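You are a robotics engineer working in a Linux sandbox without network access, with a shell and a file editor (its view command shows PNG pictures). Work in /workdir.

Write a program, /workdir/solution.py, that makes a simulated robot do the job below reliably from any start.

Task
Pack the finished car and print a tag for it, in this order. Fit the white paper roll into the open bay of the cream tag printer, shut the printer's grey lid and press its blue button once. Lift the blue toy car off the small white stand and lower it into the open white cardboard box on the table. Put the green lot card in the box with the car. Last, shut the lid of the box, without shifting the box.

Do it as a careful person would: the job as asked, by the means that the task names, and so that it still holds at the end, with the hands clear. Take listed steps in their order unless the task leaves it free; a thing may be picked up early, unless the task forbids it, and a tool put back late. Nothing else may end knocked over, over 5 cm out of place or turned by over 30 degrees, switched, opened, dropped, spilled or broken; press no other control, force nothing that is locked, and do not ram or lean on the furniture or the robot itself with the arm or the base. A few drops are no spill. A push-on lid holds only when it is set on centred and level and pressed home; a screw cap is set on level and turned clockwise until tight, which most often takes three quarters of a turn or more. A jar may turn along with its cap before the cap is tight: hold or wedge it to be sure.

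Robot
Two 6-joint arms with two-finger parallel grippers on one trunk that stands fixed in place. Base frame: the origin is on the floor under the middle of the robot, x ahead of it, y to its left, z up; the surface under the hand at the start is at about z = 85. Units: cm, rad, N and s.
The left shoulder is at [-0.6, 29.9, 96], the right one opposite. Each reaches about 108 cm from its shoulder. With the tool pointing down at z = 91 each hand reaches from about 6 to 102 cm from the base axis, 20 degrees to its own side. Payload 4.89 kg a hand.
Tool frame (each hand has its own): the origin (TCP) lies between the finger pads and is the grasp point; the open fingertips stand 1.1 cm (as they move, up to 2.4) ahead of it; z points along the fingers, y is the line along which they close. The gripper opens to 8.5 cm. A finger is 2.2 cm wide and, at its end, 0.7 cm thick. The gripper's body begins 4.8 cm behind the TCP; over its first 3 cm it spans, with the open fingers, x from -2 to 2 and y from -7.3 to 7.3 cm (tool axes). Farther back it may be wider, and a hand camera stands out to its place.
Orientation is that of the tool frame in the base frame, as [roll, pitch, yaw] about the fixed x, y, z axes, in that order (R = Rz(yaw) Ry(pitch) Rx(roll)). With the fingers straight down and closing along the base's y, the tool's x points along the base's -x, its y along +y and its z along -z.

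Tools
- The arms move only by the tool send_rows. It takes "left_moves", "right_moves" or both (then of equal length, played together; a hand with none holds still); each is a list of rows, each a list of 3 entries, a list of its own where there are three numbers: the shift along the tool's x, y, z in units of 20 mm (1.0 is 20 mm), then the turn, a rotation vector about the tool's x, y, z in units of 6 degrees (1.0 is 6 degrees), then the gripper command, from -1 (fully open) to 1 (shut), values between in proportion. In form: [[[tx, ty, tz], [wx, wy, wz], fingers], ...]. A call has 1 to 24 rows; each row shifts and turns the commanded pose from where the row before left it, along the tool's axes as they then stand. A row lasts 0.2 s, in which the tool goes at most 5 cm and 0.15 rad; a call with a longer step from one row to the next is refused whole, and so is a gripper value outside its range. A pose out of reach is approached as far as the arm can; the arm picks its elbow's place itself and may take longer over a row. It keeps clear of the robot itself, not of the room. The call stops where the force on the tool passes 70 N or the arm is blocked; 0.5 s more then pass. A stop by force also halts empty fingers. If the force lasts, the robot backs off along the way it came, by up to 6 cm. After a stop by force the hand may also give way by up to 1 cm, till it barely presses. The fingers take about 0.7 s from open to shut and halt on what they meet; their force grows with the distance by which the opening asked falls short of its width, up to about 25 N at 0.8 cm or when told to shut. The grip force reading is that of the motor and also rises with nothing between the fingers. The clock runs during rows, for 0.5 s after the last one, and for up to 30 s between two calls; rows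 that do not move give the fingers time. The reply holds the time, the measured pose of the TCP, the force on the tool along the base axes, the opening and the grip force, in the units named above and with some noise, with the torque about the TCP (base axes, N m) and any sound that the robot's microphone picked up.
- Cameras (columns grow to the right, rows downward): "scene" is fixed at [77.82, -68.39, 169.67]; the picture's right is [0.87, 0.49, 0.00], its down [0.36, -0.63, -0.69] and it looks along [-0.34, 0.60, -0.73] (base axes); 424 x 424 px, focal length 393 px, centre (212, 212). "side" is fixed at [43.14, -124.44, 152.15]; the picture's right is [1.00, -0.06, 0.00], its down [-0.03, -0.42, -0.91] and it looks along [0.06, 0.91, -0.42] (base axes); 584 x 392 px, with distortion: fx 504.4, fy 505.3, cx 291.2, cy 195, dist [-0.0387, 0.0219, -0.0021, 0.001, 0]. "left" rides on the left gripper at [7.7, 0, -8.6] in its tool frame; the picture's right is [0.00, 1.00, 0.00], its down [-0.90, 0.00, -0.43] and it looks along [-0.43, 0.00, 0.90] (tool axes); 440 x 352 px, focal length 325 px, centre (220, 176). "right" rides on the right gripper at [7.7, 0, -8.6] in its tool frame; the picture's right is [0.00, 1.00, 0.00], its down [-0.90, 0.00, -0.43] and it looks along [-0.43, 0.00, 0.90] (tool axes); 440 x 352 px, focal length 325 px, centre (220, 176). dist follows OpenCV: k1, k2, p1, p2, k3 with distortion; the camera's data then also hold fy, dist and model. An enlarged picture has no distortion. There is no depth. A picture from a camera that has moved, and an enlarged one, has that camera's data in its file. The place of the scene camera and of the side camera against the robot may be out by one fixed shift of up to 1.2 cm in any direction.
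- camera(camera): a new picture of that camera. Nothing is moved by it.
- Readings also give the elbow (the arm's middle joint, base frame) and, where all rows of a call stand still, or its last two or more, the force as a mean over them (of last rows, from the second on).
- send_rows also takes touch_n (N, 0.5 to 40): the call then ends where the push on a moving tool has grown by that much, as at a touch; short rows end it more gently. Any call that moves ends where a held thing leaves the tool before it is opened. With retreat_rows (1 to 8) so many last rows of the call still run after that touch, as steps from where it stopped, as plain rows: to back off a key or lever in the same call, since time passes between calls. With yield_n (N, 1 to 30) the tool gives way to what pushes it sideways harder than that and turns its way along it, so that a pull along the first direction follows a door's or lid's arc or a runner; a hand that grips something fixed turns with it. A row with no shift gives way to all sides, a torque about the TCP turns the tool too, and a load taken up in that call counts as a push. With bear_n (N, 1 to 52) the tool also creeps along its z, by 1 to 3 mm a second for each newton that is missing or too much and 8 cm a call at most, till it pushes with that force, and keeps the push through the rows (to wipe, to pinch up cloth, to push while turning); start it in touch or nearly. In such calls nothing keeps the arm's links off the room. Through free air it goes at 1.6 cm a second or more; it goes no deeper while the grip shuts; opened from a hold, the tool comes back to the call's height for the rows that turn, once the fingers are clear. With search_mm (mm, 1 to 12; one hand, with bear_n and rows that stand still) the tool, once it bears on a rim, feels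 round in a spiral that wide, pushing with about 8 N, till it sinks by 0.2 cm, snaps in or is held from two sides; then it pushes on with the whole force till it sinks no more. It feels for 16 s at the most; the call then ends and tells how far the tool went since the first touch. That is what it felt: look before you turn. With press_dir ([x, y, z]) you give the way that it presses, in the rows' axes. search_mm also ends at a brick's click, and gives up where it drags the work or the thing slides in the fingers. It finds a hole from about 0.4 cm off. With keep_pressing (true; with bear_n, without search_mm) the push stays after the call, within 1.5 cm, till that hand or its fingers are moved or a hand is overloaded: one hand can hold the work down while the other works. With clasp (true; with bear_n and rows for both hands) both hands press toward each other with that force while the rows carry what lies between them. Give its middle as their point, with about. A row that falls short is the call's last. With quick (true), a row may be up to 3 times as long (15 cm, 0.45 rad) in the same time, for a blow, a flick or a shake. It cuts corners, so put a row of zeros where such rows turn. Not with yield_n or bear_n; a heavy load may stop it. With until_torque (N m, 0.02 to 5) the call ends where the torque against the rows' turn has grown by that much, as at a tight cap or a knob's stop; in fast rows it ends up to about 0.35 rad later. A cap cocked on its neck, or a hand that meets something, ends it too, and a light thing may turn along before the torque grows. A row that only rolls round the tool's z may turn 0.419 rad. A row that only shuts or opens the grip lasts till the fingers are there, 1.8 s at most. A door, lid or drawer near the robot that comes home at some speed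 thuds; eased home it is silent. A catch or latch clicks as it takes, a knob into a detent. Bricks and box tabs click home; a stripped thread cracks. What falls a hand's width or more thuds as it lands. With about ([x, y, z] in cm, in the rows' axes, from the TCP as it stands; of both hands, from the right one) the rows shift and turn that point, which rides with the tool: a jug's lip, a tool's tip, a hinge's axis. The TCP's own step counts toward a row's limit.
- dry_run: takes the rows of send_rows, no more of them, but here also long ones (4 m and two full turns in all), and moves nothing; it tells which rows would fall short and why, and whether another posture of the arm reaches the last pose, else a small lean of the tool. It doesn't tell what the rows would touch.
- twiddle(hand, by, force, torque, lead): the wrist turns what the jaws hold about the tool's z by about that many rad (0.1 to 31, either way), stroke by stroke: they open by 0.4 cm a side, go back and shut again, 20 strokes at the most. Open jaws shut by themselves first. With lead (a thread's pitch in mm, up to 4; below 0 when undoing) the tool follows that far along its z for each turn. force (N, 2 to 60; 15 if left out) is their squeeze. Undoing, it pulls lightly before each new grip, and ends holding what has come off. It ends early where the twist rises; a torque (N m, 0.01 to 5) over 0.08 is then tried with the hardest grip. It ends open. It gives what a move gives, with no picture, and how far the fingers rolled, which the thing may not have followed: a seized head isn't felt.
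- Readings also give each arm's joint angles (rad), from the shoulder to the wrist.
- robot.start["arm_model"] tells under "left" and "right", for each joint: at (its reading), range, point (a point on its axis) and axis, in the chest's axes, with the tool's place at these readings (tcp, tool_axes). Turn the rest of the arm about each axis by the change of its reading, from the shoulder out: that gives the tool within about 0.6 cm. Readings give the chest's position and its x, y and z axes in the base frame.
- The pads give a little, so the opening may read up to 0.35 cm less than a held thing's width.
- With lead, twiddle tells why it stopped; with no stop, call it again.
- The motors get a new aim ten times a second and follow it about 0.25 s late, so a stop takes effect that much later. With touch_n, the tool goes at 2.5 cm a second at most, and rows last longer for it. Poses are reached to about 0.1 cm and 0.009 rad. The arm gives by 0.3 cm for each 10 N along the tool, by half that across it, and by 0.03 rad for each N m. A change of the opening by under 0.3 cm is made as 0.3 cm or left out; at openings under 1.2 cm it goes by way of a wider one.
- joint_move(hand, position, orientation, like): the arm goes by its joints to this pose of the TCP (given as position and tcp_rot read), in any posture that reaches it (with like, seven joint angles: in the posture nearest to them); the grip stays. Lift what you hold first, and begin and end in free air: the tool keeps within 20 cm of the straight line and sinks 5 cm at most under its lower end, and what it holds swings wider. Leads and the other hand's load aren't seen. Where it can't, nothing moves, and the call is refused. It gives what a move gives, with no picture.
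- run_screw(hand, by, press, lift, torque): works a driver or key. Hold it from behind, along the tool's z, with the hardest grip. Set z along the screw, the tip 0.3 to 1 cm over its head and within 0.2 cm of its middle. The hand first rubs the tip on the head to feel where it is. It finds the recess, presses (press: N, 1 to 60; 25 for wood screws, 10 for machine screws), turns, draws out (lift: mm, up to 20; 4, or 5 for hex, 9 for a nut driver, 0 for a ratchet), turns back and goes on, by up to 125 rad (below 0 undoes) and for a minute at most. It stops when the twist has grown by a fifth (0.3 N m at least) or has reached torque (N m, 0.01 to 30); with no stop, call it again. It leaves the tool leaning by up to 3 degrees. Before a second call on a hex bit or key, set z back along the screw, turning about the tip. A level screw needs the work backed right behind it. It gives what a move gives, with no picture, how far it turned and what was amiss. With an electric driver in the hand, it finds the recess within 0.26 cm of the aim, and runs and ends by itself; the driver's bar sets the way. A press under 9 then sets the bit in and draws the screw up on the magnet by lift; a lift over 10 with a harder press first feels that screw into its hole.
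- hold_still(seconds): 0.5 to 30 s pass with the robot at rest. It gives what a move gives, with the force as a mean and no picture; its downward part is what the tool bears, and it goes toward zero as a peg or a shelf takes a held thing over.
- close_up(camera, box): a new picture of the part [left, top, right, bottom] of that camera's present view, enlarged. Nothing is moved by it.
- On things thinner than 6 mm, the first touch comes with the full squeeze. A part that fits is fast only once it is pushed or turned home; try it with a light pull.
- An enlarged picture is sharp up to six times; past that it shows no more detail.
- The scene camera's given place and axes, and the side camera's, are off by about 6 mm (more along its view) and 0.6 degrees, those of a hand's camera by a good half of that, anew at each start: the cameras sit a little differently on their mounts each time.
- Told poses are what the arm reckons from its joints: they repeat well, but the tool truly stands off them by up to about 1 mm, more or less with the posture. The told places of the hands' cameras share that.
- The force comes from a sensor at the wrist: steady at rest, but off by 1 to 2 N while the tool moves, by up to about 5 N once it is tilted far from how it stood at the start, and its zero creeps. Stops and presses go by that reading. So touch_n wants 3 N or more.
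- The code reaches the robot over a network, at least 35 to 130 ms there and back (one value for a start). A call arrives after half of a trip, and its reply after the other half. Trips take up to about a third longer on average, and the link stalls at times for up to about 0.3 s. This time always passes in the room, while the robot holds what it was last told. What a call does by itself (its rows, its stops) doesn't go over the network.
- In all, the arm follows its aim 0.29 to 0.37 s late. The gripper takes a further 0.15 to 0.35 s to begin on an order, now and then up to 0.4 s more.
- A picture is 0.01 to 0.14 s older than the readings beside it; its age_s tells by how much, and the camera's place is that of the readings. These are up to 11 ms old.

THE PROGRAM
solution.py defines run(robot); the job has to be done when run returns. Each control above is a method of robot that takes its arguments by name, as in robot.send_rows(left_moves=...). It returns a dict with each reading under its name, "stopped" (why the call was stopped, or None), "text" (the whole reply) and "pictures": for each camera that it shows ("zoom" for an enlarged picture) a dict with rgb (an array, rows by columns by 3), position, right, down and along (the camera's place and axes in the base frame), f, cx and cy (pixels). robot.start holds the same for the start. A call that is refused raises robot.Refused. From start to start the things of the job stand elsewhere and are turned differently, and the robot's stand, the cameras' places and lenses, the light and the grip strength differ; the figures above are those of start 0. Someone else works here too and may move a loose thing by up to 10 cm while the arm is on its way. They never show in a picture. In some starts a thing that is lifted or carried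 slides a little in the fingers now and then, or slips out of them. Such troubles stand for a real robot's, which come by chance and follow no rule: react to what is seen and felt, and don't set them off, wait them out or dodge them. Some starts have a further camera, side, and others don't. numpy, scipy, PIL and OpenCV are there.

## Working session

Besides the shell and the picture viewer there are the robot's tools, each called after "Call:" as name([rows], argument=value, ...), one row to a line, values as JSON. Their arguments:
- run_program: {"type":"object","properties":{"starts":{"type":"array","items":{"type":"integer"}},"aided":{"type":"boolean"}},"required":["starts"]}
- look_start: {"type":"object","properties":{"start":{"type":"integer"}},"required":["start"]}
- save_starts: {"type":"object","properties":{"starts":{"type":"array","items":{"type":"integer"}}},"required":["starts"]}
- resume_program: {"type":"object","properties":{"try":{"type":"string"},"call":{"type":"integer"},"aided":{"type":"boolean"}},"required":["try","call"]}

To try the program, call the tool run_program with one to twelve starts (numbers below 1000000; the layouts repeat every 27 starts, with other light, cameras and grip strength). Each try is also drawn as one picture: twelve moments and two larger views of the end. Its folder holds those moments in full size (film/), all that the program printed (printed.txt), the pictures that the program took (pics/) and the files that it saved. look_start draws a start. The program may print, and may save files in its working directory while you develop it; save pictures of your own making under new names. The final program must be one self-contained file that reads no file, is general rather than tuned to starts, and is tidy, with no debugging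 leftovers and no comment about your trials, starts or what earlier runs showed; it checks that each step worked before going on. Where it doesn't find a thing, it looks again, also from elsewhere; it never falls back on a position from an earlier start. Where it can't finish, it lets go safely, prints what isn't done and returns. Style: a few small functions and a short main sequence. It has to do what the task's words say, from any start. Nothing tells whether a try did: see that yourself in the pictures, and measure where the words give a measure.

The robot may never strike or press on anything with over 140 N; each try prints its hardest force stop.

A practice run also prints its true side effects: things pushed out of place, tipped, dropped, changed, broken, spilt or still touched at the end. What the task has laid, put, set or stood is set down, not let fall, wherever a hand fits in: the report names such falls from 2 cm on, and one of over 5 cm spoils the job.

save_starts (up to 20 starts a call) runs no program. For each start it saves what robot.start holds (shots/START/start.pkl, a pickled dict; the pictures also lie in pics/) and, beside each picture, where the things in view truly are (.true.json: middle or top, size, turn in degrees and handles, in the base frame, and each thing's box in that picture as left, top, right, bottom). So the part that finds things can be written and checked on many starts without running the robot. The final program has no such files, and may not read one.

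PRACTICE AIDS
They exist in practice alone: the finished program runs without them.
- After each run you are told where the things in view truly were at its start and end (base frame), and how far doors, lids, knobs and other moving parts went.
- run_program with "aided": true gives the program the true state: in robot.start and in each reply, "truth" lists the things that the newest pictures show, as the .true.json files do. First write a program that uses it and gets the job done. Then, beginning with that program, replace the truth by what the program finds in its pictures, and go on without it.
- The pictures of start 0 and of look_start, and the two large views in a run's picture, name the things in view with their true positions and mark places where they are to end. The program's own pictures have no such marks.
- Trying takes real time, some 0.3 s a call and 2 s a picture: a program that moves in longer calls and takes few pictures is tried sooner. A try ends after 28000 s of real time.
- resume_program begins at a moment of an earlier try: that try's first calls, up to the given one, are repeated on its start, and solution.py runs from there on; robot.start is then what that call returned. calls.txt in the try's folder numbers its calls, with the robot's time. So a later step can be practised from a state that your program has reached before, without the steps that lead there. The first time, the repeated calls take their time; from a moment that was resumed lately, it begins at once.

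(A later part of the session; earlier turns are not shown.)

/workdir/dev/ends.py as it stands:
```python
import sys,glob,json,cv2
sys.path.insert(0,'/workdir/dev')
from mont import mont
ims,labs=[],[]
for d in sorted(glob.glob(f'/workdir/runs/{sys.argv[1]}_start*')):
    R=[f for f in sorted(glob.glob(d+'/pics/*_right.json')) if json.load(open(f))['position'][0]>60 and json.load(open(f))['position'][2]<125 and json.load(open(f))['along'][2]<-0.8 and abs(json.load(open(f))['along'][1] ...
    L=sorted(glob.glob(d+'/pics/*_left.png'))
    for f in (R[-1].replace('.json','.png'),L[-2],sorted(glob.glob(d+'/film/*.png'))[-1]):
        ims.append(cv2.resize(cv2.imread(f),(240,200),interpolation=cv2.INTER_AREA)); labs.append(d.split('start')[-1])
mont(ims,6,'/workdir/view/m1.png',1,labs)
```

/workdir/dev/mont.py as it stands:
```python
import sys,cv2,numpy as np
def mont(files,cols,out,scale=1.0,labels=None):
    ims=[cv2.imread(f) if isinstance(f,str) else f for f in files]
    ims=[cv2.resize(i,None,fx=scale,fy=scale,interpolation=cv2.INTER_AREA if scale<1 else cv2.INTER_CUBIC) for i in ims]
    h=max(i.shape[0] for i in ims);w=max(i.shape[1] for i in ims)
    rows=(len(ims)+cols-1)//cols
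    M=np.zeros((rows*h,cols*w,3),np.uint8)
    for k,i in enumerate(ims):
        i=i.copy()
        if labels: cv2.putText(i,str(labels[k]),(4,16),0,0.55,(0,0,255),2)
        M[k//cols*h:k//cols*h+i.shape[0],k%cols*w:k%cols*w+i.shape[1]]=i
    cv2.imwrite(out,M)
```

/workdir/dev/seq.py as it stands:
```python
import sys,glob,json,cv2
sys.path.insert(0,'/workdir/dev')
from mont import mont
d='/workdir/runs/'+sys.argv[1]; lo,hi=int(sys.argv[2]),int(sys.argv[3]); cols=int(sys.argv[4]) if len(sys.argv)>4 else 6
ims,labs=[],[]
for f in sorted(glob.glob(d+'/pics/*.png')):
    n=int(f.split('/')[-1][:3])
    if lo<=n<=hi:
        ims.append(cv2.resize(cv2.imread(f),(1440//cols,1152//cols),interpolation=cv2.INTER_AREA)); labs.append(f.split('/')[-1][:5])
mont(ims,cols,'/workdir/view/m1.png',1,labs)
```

View /workdir/view/m2.png

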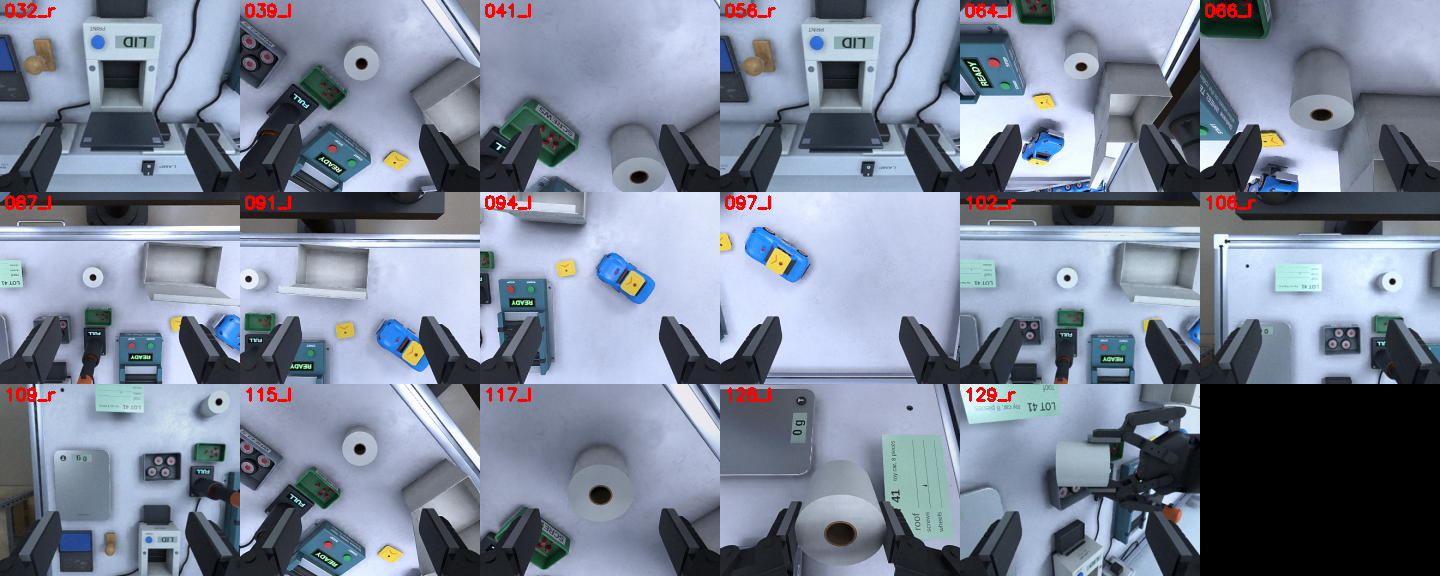

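View /workdir/view/m1.png

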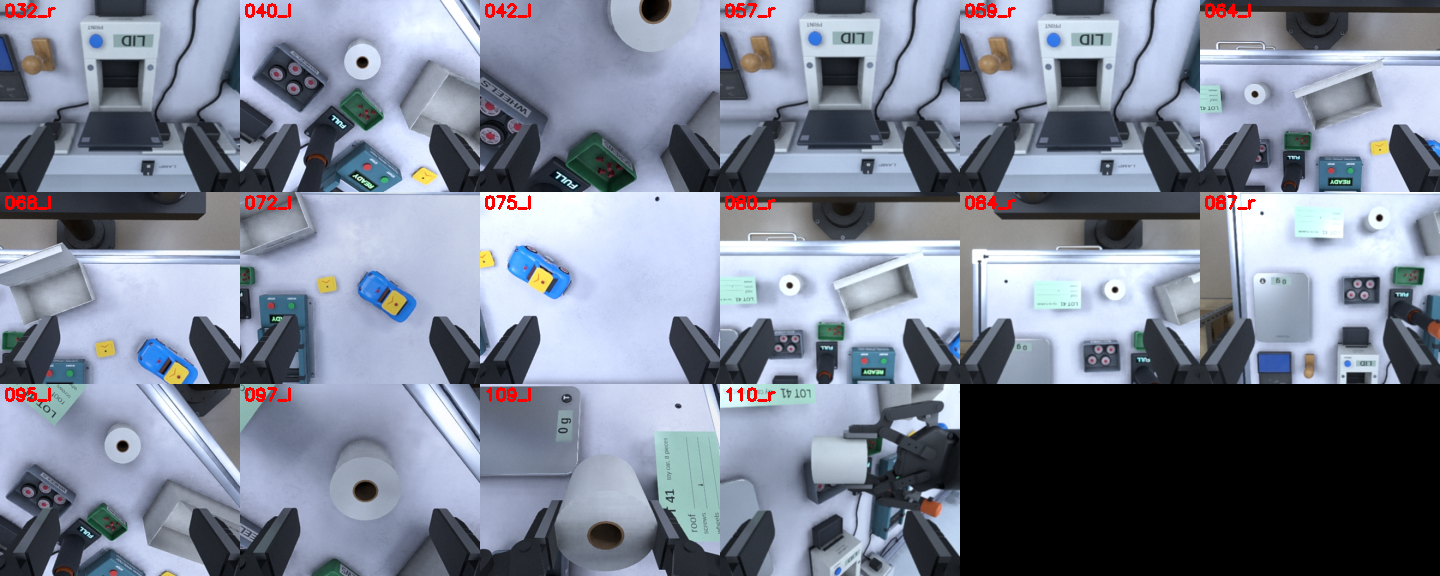

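Call:
run_program(starts=[1150,1151,1152,1153,1155,1160,1168,1172,1208])

```text
start 1150: the program ran to its end; ended at 463 s after 240 calls; force stops 0; side effects: none; picture: runs/098_start1150/film.png
truly, at the start (base frame, cm): tag roll middle [45.6, -26.8, 88.0], turned 129.0 degrees; printer lid middle [89.1, -25.5, 98.4], turned to 80.0 degrees (shut 0.0, open 105.0); print button middle [77.5, -28.9, 93.5], slid to -0.0 (shut 0.0, open 0.3); toy car middle [58.7, 34.2, 91.5], turned -35.0 degrees; toy box middle [38.9, 12.9, 89.3], turned -117.0 degrees; lot card middle [39.0, -37.0, 91.7], turned -90.0 degrees; box lid middle [44.8, 9.9, 99.8], turned to 100.0 degrees (shut 0.0, open 150.0); direction switch middle [61.6, -11.5, 103.9], slid to -0.5 (shut -0.5, open 0.5); tape measure middle [39.0, -37.0, 88.3], turned -90.0 degrees; cordless screwdriver middle [63.5, -11.5, 97.5], turned -90.0 degrees; bonnet screw middle [56.8, 31.5, 92.3], turned -35.0 degrees; spare wheel middle [55.7, -25.3, 86.0], turned -47.0 degrees; parts tray middle [57.5, -24.5, 86.8], turned -88.0 degrees; start button middle [61.9, 6.5, 88.7], slid to -0.0 (shut 0.0, open 0.3); spare wheel middle [59.1, -27.2, 86.0], turned -71.0 degrees; spare wheel middle [55.8, -21.5, 86.0], turned -82.0 degrees
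truly, at the end (base frame, cm): tag roll middle [84.3, -25.5, 89.3], turned 180.0 degrees; printer lid middle [85.1, -25.5, 93.9], turned to -0.0 degrees (shut 0.0, open 105.0); toy car middle [38.6, 13.2, 88.9], turned 153.0 degrees; toy box middle [38.9, 12.9, 89.3], turned -117.0 degrees; lot card middle [42.4, 11.2, 88.9], turned 63.0 degrees; box lid middle [38.4, 13.2, 93.6], turned to -0.0 degrees (shut 0.0, open 150.0); tape measure middle [39.0, -37.0, 88.3], turned -90.0 degrees; bench scale tare button middle [54.9, -54.0, 86.9], slid to -0.0 (shut 0.0, open 0.2); bench scale middle [63.5, -48.5, 85.9], turned -90.0 degrees
truly, parts that move: printer lid turns from 0 (shut) to 105 (open) degrees: 80 at the start, -0 to 80 on the way, -0 at the end; print button slides from 0 (shut) to 3 (open) mm: -0 at the start, -0 to 2.5 on the way, -0 at the end; box lid turns from 0 (shut) to 150 (open) degrees: 100 at the start, -0 to 100.3 on the way, -0 at the end; direction switch slides from -5 (shut) to 5 (open) mm: -5 at the start, -5 to -5 on the way, -5 at the end; start button slides from 0 (shut) to 3 (open) mm: -0 at the start, -0 to -0 on the way, -0 at the end; bench scale tare button slides from 0 (shut) to 2 (open) mm: -0 at the start, -0 to -0 on the way, -0 at the end; rear right wheel turns from 0 (shut) to 360 (open) degrees: 0 at the start, 0 to 0.6 on the way, 0.2 at the end; front right wheel turns from 0 (shut) to 360 (open) degrees: 0 at the start, 0 to 0.6 on the way, 0.2 at the end
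Trouble: the car slipped out of the fingers
All done.

start 1151: the program ran to its end; ended at 376 s after 184 calls; force stops 0; side effects: none; picture: runs/098_start1151/film.png
truly, at the start (base frame, cm): tag roll middle [48.0, -8.7, 88.0], turned 62.0 degrees; printer roll bay top [89.4, -25.5, 86.4], turned -90.0 degrees; printer lid middle [94.1, -25.5, 98.4], turned to 80.0 degrees (shut 0.0, open 105.0); print button middle [82.5, -28.9, 93.5], slid to -0.0 (shut 0.0, open 0.3); toy car middle [63.7, 34.2, 91.5], turned -35.0 degrees; toy box middle [43.7, 9.8, 89.3], turned -6.0 degrees; lot card middle [43.9, -37.0, 91.7], turned -90.0 degrees; box lid middle [44.3, 16.4, 99.8], turned to 100.0 degrees (shut 0.0, open 150.0); bonnet screw middle [61.8, 31.5, 92.3], turned -35.0 degrees; car roof middle [64.7, 35.6, 94.1], turned -35.0 degrees; cordless screwdriver middle [68.5, -11.5, 97.5], turned -90.0 degrees; roof screw middle [65.1, 36.2, 94.2], turned -35.0 degrees; front right wheel middle [57.9, 32.3, 89.7], turned to 0.0 degrees (shut 0.0, open 360.0); front left wheel middle [63.9, 28.1, 89.7], turned to 0.0 degrees (shut 0.0, open 360.0); car roof middle [61.0, 16.4, 85.3], turned -80.0 degrees; start button middle [66.9, 6.5, 88.7], slid to -0.0 (shut 0.0, open 0.3)
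truly, at the end (base frame, cm): tag roll middle [89.2, -25.7, 89.2], turned -179.0 degrees; printer lid middle [90.1, -25.5, 93.9], turned to -0.0 degrees (shut 0.0, open 105.0); print button middle [82.5, -28.9, 93.5], slid to -0.0 (shut 0.0, open 0.3); toy car middle [43.4, 9.4, 88.9], turned -97.0 degrees; toy box middle [43.7, 9.7, 89.3], turned -6.0 degrees; lot card middle [44.0, 13.6, 89.0], turned -6.0 degrees; box lid middle [43.6, 9.1, 93.6], turned to -0.0 degrees (shut 0.0, open 150.0); tape measure middle [44.0, -37.0, 88.3], turned -90.0 degrees; bench scale tare button middle [59.9, -54.0, 86.9], slid to -0.0 (shut 0.0, open 0.2); bench scale middle [68.5, -48.5, 85.9], turned -90.0 degrees
truly, parts that move: printer lid turns from 0 (shut) to 105 (open) degrees: 80 at the start, -0 to 80 on the way, -0 at the end; print button slides from 0 (shut) to 3 (open) mm: -0 at the start, -0 to 2.4 on the way, -0 at the end; box lid turns from 0 (shut) to 150 (open) degrees: 100 at the start, -0 to 100.4 on the way, -0 at the end; front right wheel turns from 0 (shut) to 360 (open) degrees: 0 at the start, -0.1 to 0 on the way, 0 at the end; front left wheel turns from 0 (shut) to 360 (open) degrees: 0 at the start, -0.1 to 5.2 on the way, 5.2 at the end; start button slides from 0 (shut) to 3 (open) mm: -0 at the start, -0 to -0 on the way, -0 at the end; rear right wheel turns from 0 (shut) to 360 (open) degrees: 0 at the start, 0 to 0 on the way, 0 at the end; direction switch slides from -5 (shut) to 5 (open) mm: -5 at the start, -5 to -5 on the way, -5 at the end
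All done.

start 1152: the program ran to its end; ended at 397 s after 189 calls; force stops 0; side effects: none; picture: runs/098_start1152/film.png
truly, at the start (base frame, cm): tag roll middle [38.7, -23.2, 88.0], turned -171.0 degrees; printer lid middle [94.1, -25.5, 98.4], turned to 80.0 degrees (shut 0.0, open 105.0); print button middle [82.5, -28.9, 93.5], slid to -0.0 (shut 0.0, open 0.3); toy car middle [63.7, 34.2, 91.5], turned -35.0 degrees; toy box middle [43.5, 4.1, 89.3], turned 106.0 degrees; lot card middle [43.9, -37.0, 91.7], turned -90.0 degrees; box lid middle [37.2, 2.3, 99.8], turned to 100.0 degrees (shut 0.0, open 150.0); direction switch middle [66.5, -11.5, 103.9], slid to -0.5 (shut -0.5, open 0.5); cordless screwdriver middle [68.5, -11.5, 97.5], turned -90.0 degrees; spare wheel middle [60.7, -25.3, 86.0], turned -47.0 degrees; spare wheel middle [64.1, -27.2, 86.0], turned -71.0 degrees; parts tray middle [62.5, -24.5, 86.8], turned -88.0 degrees; spare wheel middle [64.3, -23.1, 86.0], turned -58.0 degrees; spare wheel middle [60.8, -21.5, 86.0], turned -82.0 degrees; tape measure middle [44.0, -37.0, 88.3], turned -90.0 degrees; bench scale middle [68.5, -48.5, 85.9], turned -90.0 degrees
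truly, at the end (base frame, cm): tag roll middle [89.5, -25.9, 89.2], turned 180.0 degrees; printer lid middle [90.1, -25.5, 93.9], turned to -0.0 degrees (shut 0.0, open 105.0); print button middle [82.5, -28.9, 93.5], slid to -0.0 (shut 0.0, open 0.3); toy car middle [43.8, 4.2, 88.9], turned -164.0 degrees; toy box middle [43.6, 4.1, 89.3], turned 106.0 degrees; lot card middle [39.8, 2.7, 89.0], turned 106.0 degrees; box lid middle [44.2, 4.3, 93.6], turned to -0.0 degrees (shut 0.0, open 150.0); tape measure middle [44.0, -37.0, 88.3], turned -90.0 degrees; bench scale tare button middle [59.9, -54.0, 86.9], slid to -0.0 (shut 0.0, open 0.2); bench scale middle [68.5, -48.5, 85.9], turned -90.0 degrees
truly, parts that move: printer lid turns from 0 (shut) to 105 (open) degrees: 80 at the start, -0 to 80 on the way, -0 at the end; print button slides from 0 (shut) to 3 (open) mm: -0 at the start, -0 to 2.5 on the way, -0 at the end; box lid turns from 0 (shut) to 150 (open) degrees: 100 at the start, -0 to 100.4 on the way, -0 at the end; direction switch slides from -5 (shut) to 5 (open) mm: -5 at the start, -5 to -5 on the way, -5 at the end; rear right wheel turns from 0 (shut) to 360 (open) degrees: 0 at the start, -5.3 to 0 on the way, -5.3 at the end; front right wheel turns from 0 (shut) to 360 (open) degrees: 0 at the start, -5.2 to 0 on the way, -5.2 at the end; bench scale tare button slides from 0 (shut) to 2 (open) mm: -0 at the start, -0 to -0 on the way, -0 at the end; lamp switch turns from -12 (shut) to 12 (open) degrees: -12 at the start, -12 to -12 on the way, -12 at the end
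All done.

start 1153: the program ran to its end; ended at 361 s after 185 calls; force stops 0; side effects: none; picture: runs/098_start1153/film.png
truly, at the start (base frame, cm): tag roll middle [33.5, -13.9, 88.0], turned 159.0 degrees; printer roll bay top [84.4, -25.5, 86.4], turned -90.0 degrees; printer lid middle [89.1, -25.5, 98.4], turned to 80.0 degrees (shut 0.0, open 105.0); print button middle [77.5, -28.9, 93.5], slid to -0.0 (shut 0.0, open 0.3); toy car middle [58.7, 34.2, 91.5], turned -35.0 degrees; toy box middle [39.7, 9.0, 89.3], turned 46.0 degrees; lot card middle [39.0, -37.0, 91.7], turned -90.0 degrees; box lid middle [34.9, 13.6, 99.8], turned to 100.0 degrees (shut 0.0, open 150.0); bonnet screw middle [56.8, 31.5, 92.3], turned -35.0 degrees; car roof middle [59.7, 35.6, 94.1], turned -35.0 degrees; roof screw middle [60.1, 36.2, 94.2], turned -35.0 degrees; front left wheel middle [58.9, 28.1, 89.7], turned to 0.0 degrees (shut 0.0, open 360.0); front right wheel middle [52.9, 32.3, 89.7], turned to 0.0 degrees (shut 0.0, open 360.0); car roof middle [56.0, 16.5, 85.3], turned -80.0 degrees; start button middle [61.9, 6.5, 88.7], slid to -0.0 (shut 0.0, open 0.3); direction switch middle [61.6, -11.5, 103.9], slid to -0.5 (shut -0.5, open 0.5)
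truly, at the end (base frame, cm): tag roll middle [84.8, -25.5, 89.3], turned 180.0 degrees; printer lid middle [85.1, -25.5, 93.9], turned to -0.0 degrees (shut 0.0, open 105.0); print button middle [77.5, -28.9, 93.5], slid to -0.0 (shut 0.0, open 0.3); toy car middle [39.9, 8.7, 88.9], turned 136.0 degrees; toy box middle [39.8, 8.9, 89.3], turned 46.0 degrees; lot card middle [36.8, 11.6, 89.0], turned 46.0 degrees; box lid middle [40.2, 8.6, 93.6], turned to -0.0 degrees (shut 0.0, open 150.0); tape measure middle [39.0, -37.0, 88.3], turned -90.0 degrees; bench scale tare button middle [54.9, -54.0, 86.9], slid to -0.0 (shut 0.0, open 0.2); bench scale middle [63.5, -48.5, 85.9], turned -90.0 degrees
truly, parts that move: printer lid turns from 0 (shut) to 105 (open) degrees: 80 at the start, -0 to 80 on the way, -0 at the end; print button slides from 0 (shut) to 3 (open) mm: -0 at the start, -0 to 2.5 on the way, -0 at the end; box lid turns from 0 (shut) to 150 (open) degrees: 100 at the start, -0 to 100.1 on the way, -0 at the end; front left wheel turns from 0 (shut) to 360 (open) degrees: 0 at the start, -0.1 to 0 on the way, -0.1 at the end; front right wheel turns from 0 (shut) to 360 (open) degrees: 0 at the start, -1.3 to 0.9 on the way, -1.3 at the end; start button slides from 0 (shut) to 3 (open) mm: -0 at the start, -0 to -0 on the way, -0 at the end; direction switch slides from -5 (shut) to 5 (open) mm: -5 at the start, -5 to -5 on the way, -5 at the end; rear right wheel turns from 0 (shut) to 360 (open) degrees: 0 at the start, -2.7 to 0 on the way, -2.7 at the end
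All done.

start 1155: the program ran to its end; ended at 393 s after 190 calls; force stops 0; side effects: none; picture: runs/098_start1155/film.png
truly, at the start (base frame, cm): tag roll middle [44.6, -15.9, 88.0], turned -38.0 degrees; printer lid middle [89.1, -30.5, 98.4], turned to 80.0 degrees (shut 0.0, open 105.0); print button middle [77.5, -33.9, 93.5], slid to -0.0 (shut 0.0, open 0.3); toy car middle [58.7, 29.2, 91.5], turned -35.0 degrees; toy box middle [39.5, 12.5, 89.3], turned 115.0 degrees; lot card middle [39.0, -42.0, 91.7], turned -90.0 degrees; box lid middle [33.5, 9.7, 99.8], turned to 100.0 degrees (shut 0.0, open 150.0); bonnet screw middle [56.8, 26.5, 92.3], turned -35.0 degrees; car roof middle [59.7, 30.6, 94.1], turned -35.0 degrees; front right wheel middle [52.9, 27.3, 89.7], turned to 0.0 degrees (shut 0.0, open 360.0); front left wheel middle [58.9, 23.1, 89.7], turned to 0.0 degrees (shut 0.0, open 360.0); roof screw middle [60.1, 31.2, 94.2], turned -35.0 degrees; tape measure middle [39.0, -42.0, 88.3], turned -90.0 degrees; cordless screwdriver middle [63.5, -16.5, 97.5], turned -90.0 degrees; car roof middle [56.0, 11.5, 85.3], turned -80.0 degrees; start button middle [61.9, 1.5, 88.7], slid to -0.0 (shut 0.0, open 0.3)
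truly, at the end (base frame, cm): tag roll middle [84.2, -30.5, 89.3], turned 0.0 degrees; printer lid middle [85.1, -30.5, 93.9], turned to -0.0 degrees (shut 0.0, open 105.0); print button middle [77.5, -33.9, 93.5], slid to -0.0 (shut 0.0, open 0.3); toy car middle [40.0, 12.5, 88.9], turned -154.0 degrees; toy box middle [39.5, 12.5, 89.3], turned 115.0 degrees; lot card middle [36.0, 11.0, 88.9], turned 115.0 degrees; box lid middle [40.1, 12.8, 93.6], turned to -0.0 degrees (shut 0.0, open 150.0); tape measure middle [39.0, -42.0, 88.3], turned -90.0 degrees; bench scale tare button middle [54.9, -59.0, 86.9], slid to -0.0 (shut 0.0, open 0.2); bench scale middle [63.5, -53.5, 85.9], turned -90.0 degrees; spare wheel middle [55.7, -30.3, 86.0], turned -47.0 degrees; spare wheel middle [59.1, -32.2, 86.0], turned -71.0 degrees; car roof middle [43.2, 86.1, 93.3], turned -90.0 degrees; rear left wheel middle [47.2, 82.4, 89.4], turned to 0.1 degrees (shut 0.0, open 360.0)
truly, parts that move: printer lid turns from 0 (shut) to 105 (open) degrees: 80 at the start, -0 to 80 on the way, -0 at the end; print button slides from 0 (shut) to 3 (open) mm: -0 at the start, -0 to 2.3 on the way, -0 at the end; box lid turns from 0 (shut) to 150 (open) degrees: 100 at the start, -0 to 100.1 on the way, -0 at the end; front right wheel turns from 0 (shut) to 360 (open) degrees: 0 at the start, -0.2 to 5.1 on the way, 5.1 at the end; front left wheel turns from 0 (shut) to 360 (open) degrees: 0 at the start, -0.2 to 0 on the way, -0.2 at the end; start button slides from 0 (shut) to 3 (open) mm: -0 at the start, -0 to -0 on the way, -0 at the end; rear right wheel turns from 0 (shut) to 360 (open) degrees: 0 at the start, -1.3 to 0 on the way, -0.8 at the end; direction switch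 slides from -5 (shut) to 5 (open) mm: -5 at the start, -5 to -5 on the way, -5 at the end
All done.

start 1160: the program ran to its end; ended at 390 s after 190 calls; force stops 0; side effects: none; picture: runs/098_start1160/film.png
truly, at the start (base frame, cm): tag roll middle [35.3, -22.8, 88.0], turned -6.0 degrees; printer roll bay top [84.4, -25.5, 86.4], turned -90.0 degrees; printer lid middle [89.1, -25.5, 98.4], turned to 80.0 degrees (shut 0.0, open 105.0); print button middle [77.5, -28.9, 93.5], slid to -0.0 (shut 0.0, open 0.3); toy car middle [58.7, 34.2, 91.5], turned -35.0 degrees; toy box middle [35.9, -3.3, 89.3], turned 111.0 degrees; lot card middle [39.0, -37.0, 91.7], turned -90.0 degrees; box lid middle [29.8, -5.7, 99.8], turned to 100.0 degrees (shut 0.0, open 150.0); direction switch middle [61.6, -11.5, 103.9], slid to -0.5 (shut -0.5, open 0.5); tape measure middle [39.0, -37.0, 88.3], turned -90.0 degrees; cordless screwdriver middle [63.5, -11.5, 97.5], turned -90.0 degrees; spare wheel middle [55.7, -25.3, 86.0], turned -47.0 degrees; start button middle [61.9, 6.5, 88.7], slid to -0.0 (shut 0.0, open 0.3); parts tray middle [57.5, -24.5, 86.8], turned -88.0 degrees; spare wheel middle [59.1, -27.2, 86.0], turned -71.0 degrees; spare wheel middle [55.8, -21.5, 86.0], turned -82.0 degrees
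truly, at the end (base frame, cm): tag roll middle [84.5, -25.4, 89.2], turned -1.0 degrees; printer lid middle [85.1, -25.5, 93.9], turned to -0.0 degrees (shut 0.0, open 105.0); print button middle [77.5, -28.9, 93.5], slid to -0.0 (shut 0.0, open 0.3); toy car middle [36.3, -3.0, 88.9], turned -158.0 degrees; toy box middle [36.1, -3.2, 89.3], turned 112.0 degrees; lot card middle [32.5, -4.9, 88.9], turned 112.0 degrees; box lid middle [36.6, -3.0, 93.6], turned to -0.0 degrees (shut 0.0, open 150.0); tape measure middle [39.0, -37.0, 88.3], turned -90.0 degrees; bench scale tare button middle [54.9, -54.0, 86.9], slid to -0.0 (shut 0.0, open 0.2); bench scale middle [63.5, -48.5, 85.9], turned -90.0 degrees
truly, parts that move: printer lid turns from 0 (shut) to 105 (open) degrees: 80 at the start, -0 to 80 on the way, -0 at the end; print button slides from 0 (shut) to 3 (open) mm: -0 at the start, -0 to 2.4 on the way, -0 at the end; box lid turns from 0 (shut) to 150 (open) degrees: 100 at the start, -0 to 100.7 on the way, -0 at the end; direction switch slides from -5 (shut) to 5 (open) mm: -5 at the start, -5 to -5 on the way, -5 at the end; start button slides from 0 (shut) to 3 (open) mm: -0 at the start, -0 to -0 on the way, -0 at the end; rear right wheel turns from 0 (shut) to 360 (open) degrees: 0 at the start, -3.4 to 0 on the way, -3.3 at the end; front right wheel turns from 0 (shut) to 360 (open) degrees: 0 at the start, -2.6 to 0 on the way, -2.4 at the end; rear left wheel turns from 0 (shut) to 360 (open) degrees: 0 at the start, 0 to 0.2 on the way, 0.2 at the end
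All done.

start 1168: the program ran to its end; ended at 382 s after 188 calls; force stops 0; side effects: none; picture: runs/098_start1168/film.png
truly, at the start (base frame, cm): tag roll middle [40.2, -6.4, 88.0], turned -14.0 degrees; printer lid middle [89.1, -25.5, 98.4], turned to 80.0 degrees (shut 0.0, open 105.0); print button middle [77.5, -28.9, 93.5], slid to -0.0 (shut 0.0, open 0.3); toy car middle [58.7, 34.2, 91.5], turned -35.0 degrees; toy box middle [44.4, 10.7, 89.3], turned 91.0 degrees; lot card middle [38.9, -37.0, 91.7], turned -90.0 degrees; box lid middle [37.8, 10.5, 99.8], turned to 100.0 degrees (shut 0.0, open 150.0); direction switch middle [61.5, -11.5, 103.9], slid to -0.5 (shut -0.5, open 0.5); cordless screwdriver middle [63.5, -11.5, 97.5], turned -90.0 degrees; parts tray middle [57.5, -24.5, 86.8], turned -88.0 degrees; spare wheel middle [55.7, -25.3, 86.0], turned -47.0 degrees; spare wheel middle [59.1, -27.2, 86.0], turned -71.0 degrees; spare wheel middle [59.3, -23.1, 86.0], turned -58.0 degrees; spare wheel middle [55.8, -21.5, 86.0], turned -82.0 degrees; bonnet screw middle [56.8, 31.5, 92.3], turned -35.0 degrees; front right wheel middle [52.9, 32.3, 89.7], turned to 0.0 degrees (shut 0.0, open 360.0)
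truly, at the end (base frame, cm): tag roll middle [84.1, -25.5, 89.3], turned -1.0 degrees; printer lid middle [85.1, -25.5, 93.9], turned to -0.0 degrees (shut 0.0, open 105.0); print button middle [77.5, -28.9, 93.5], slid to -0.0 (shut 0.0, open 0.3); toy car middle [44.8, 10.8, 88.9], turned -178.0 degrees; toy box middle [44.5, 10.7, 89.3], turned 92.0 degrees; lot card middle [40.6, 10.6, 89.0], turned 92.0 degrees; box lid middle [45.1, 10.7, 93.6], turned to -0.0 degrees (shut 0.0, open 150.0); tape measure middle [39.0, -37.0, 88.3], turned -90.0 degrees; bench scale tare button middle [54.9, -54.0, 86.9], slid to -0.0 (shut 0.0, open 0.2); bench scale middle [63.5, -48.5, 85.9], turned -90.0 degrees
truly, parts that move: printer lid turns from 0 (shut) to 105 (open) degrees: 80 at the start, -0 to 80 on the way, -0 at the end; print button slides from 0 (shut) to 3 (open) mm: -0 at the start, -0 to 2.4 on the way, -0 at the end; box lid turns from 0 (shut) to 150 (open) degrees: 100 at the start, -0 to 100.1 on the way, -0 at the end; direction switch slides from -5 (shut) to 5 (open) mm: -5 at the start, -5 to -5 on the way, -5 at the end; front right wheel turns from 0 (shut) to 360 (open) degrees: 0 at the start, -1.3 to 0 on the way, -0.4 at the end; rear right wheel turns from 0 (shut) to 360 (open) degrees: 0 at the start, -2.5 to 0 on the way, -2.3 at the end; bench scale tare button slides from 0 (shut) to 2 (open) mm: -0 at the start, -0 to -0 on the way, -0 at the end; lamp switch turns from -12 (shut) to 12 (open) degrees: -12 at the start, -12 to -12 on the way, -12 at the end
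All done.

start 1172: the program ran to its end; ended at 375 s after 189 calls; force stops 0; side effects: none; picture: runs/098_start1172/film.png
truly, at the start (base frame, cm): tag roll middle [42.8, -9.8, 88.0], turned -116.0 degrees; printer lid middle [89.1, -25.5, 98.4], turned to 80.0 degrees (shut 0.0, open 105.0); print button middle [77.5, -28.9, 93.5], slid to -0.0 (shut 0.0, open 0.3); toy car middle [58.7, 34.2, 91.5], turned -35.0 degrees; toy box middle [39.7, 12.4, 89.3], turned 125.0 degrees; lot card middle [39.0, -37.0, 91.7], turned -90.0 degrees; box lid middle [34.3, 8.7, 99.8], turned to 100.0 degrees (shut 0.0, open 150.0); cordless screwdriver middle [63.5, -11.5, 97.5], turned -90.0 degrees; spare wheel middle [55.7, -25.3, 86.0], turned -47.0 degrees; tape measure middle [39.0, -37.0, 88.3], turned -90.0 degrees; parts tray middle [57.5, -24.5, 86.8], turned -88.0 degrees; spare wheel middle [55.8, -21.5, 86.0], turned -82.0 degrees; spare wheel middle [59.1, -27.2, 86.0], turned -71.0 degrees; spare wheel middle [59.3, -23.1, 86.0], turned -58.0 degrees; bonnet screw middle [56.8, 31.5, 92.3], turned -35.0 degrees; spare screw middle [53.0, -10.6, 85.8], turned -130.0 degrees
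truly, at the end (base frame, cm): tag roll middle [84.3, -25.4, 89.3], turned 0.0 degrees; printer lid middle [85.1, -25.5, 93.9], turned to -0.0 degrees (shut 0.0, open 105.0); print button middle [77.5, -28.9, 93.5], slid to -0.0 (shut 0.0, open 0.3); toy car middle [39.9, 12.7, 88.9], turned -145.0 degrees; toy box middle [39.7, 12.4, 89.3], turned 125.0 degrees; lot card middle [36.6, 10.0, 88.9], turned 125.0 degrees; box lid middle [40.2, 12.7, 93.6], turned to -0.0 degrees (shut 0.0, open 150.0); tape measure middle [39.0, -37.0, 88.3], turned -90.0 degrees; bench scale tare button middle [54.9, -54.0, 86.9], slid to -0.0 (shut 0.0, open 0.2); bench scale middle [63.5, -48.5, 85.9], turned -90.0 degrees
truly, parts that move: printer lid turns from 0 (shut) to 105 (open) degrees: 80 at the start, -0 to 80 on the way, -0 at the end; print button slides from 0 (shut) to 3 (open) mm: -0 at the start, -0 to 2.4 on the way, -0 at the end; box lid turns from 0 (shut) to 150 (open) degrees: 100 at the start, -0 to 100.1 on the way, -0 at the end; rear right wheel turns from 0 (shut) to 360 (open) degrees: 0 at the start, -6.9 to 0 on the way, -6.9 at the end; front right wheel turns from 0 (shut) to 360 (open) degrees: 0 at the start, -0.1 to 0 on the way, -0.1 at the end; rear left wheel turns from 0 (shut) to 360 (open) degrees: 0 at the start, 0 to 0 on the way, 0 at the end; direction switch slides from -5 (shut) to 5 (open) mm: -5 at the start, -5 to -5 on the way, -5 at the end; bench scale tare button slides from 0 (shut) to 2 (open) mm: -0 at the start, -0 to -0 on the way, -0 at the end
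All done.

start 1208: the program ran to its end; ended at 386 s after 190 calls; force stops 0; side effects: none; picture: runs/098_start1208/film.png
truly, at the start (base frame, cm): tag roll middle [47.7, -19.6, 88.0], turned 33.0 degrees; printer lid middle [89.1, -20.5, 98.4], turned to 80.0 degrees (shut 0.0, open 105.0); print button middle [77.5, -23.9, 93.5], slid to -0.0 (shut 0.0, open 0.3); toy car middle [58.7, 39.2, 91.5], turned -35.0 degrees; toy box middle [41.3, 14.9, 89.3], turned 87.0 degrees; lot card middle [39.0, -32.0, 91.7], turned -90.0 degrees; box lid middle [35.0, 15.2, 99.8], turned to 97.8 degrees (shut 0.0, open 150.0); direction switch middle [61.6, -6.5, 103.9], slid to -0.5 (shut -0.5, open 0.5); cordless screwdriver middle [63.5, -6.5, 97.5], turned -90.0 degrees; tape measure middle [39.0, -32.0, 88.3], turned -90.0 degrees; spare wheel middle [55.7, -20.3, 86.0], turned -47.0 degrees; spare wheel middle [59.1, -22.2, 86.0], turned -71.0 degrees; parts tray middle [57.5, -19.5, 86.8], turned -88.0 degrees; spare wheel middle [55.8, -16.5, 86.0], turned -82.0 degrees; spare wheel middle [59.3, -18.1, 86.0], turned -58.0 degrees; bench scale middle [63.5, -43.5, 85.9], turned -90.0 degrees
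truly, at the end (base frame, cm): tag roll middle [84.2, -20.4, 89.2], turned 1.0 degrees; printer lid middle [85.1, -20.5, 93.9], turned to -0.0 degrees (shut 0.0, open 105.0); print button middle [77.5, -23.9, 93.5], slid to -0.0 (shut 0.0, open 0.3); toy car middle [41.7, 14.3, 88.9], turned 177.0 degrees; toy box middle [41.3, 14.9, 89.3], turned 87.0 degrees; lot card middle [37.4, 14.8, 88.9], turned 87.0 degrees; box lid middle [41.9, 14.9, 93.6], turned to -0.0 degrees (shut 0.0, open 150.0); bench scale tare button middle [54.9, -49.0, 86.9], slid to -0.0 (shut 0.0, open 0.2); tape measure middle [39.0, -32.0, 88.3], turned -90.0 degrees; bench scale middle [63.5, -43.5, 85.9], turned -90.0 degrees
truly, parts that move: printer lid turns from 0 (shut) to 105 (open) degrees: 80 at the start, -0 to 80 on the way, -0 at the end; print button slides from 0 (shut) to 3 (open) mm: -0 at the start, -0 to 2.4 on the way, -0 at the end; box lid turns from 0 (shut) to 150 (open) degrees: 97.8 at the start, -0 to 97.8 on the way, -0 at the end; direction switch slides from -5 (shut) to 5 (open) mm: -5 at the start, -5 to -5 on the way, -5 at the end; rear right wheel turns from 0 (shut) to 360 (open) degrees: 0 at the start, -23.2 to 0 on the way, -23.2 at the end; front right wheel turns from 0 (shut) to 360 (open) degrees: 0 at the start, 0 to 0.2 on the way, 0.2 at the end; rear left wheel turns from 0 (shut) to 360 (open) degrees: 0 at the start, -2.2 to 0 on the way, -2.2 at the end; front left wheel turns from 0 (shut) to 360 (open) degrees: 0 at the start, -2.1 to 0 on the way, -2.1 at the end
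All done.
```

```bash
cd /workdir && python3 dev/seq.py 098_start1150 112 200 6 && cp view/m1.png view/m2.png && python3 dev/ends.py 098
```

```text
(no output)
```

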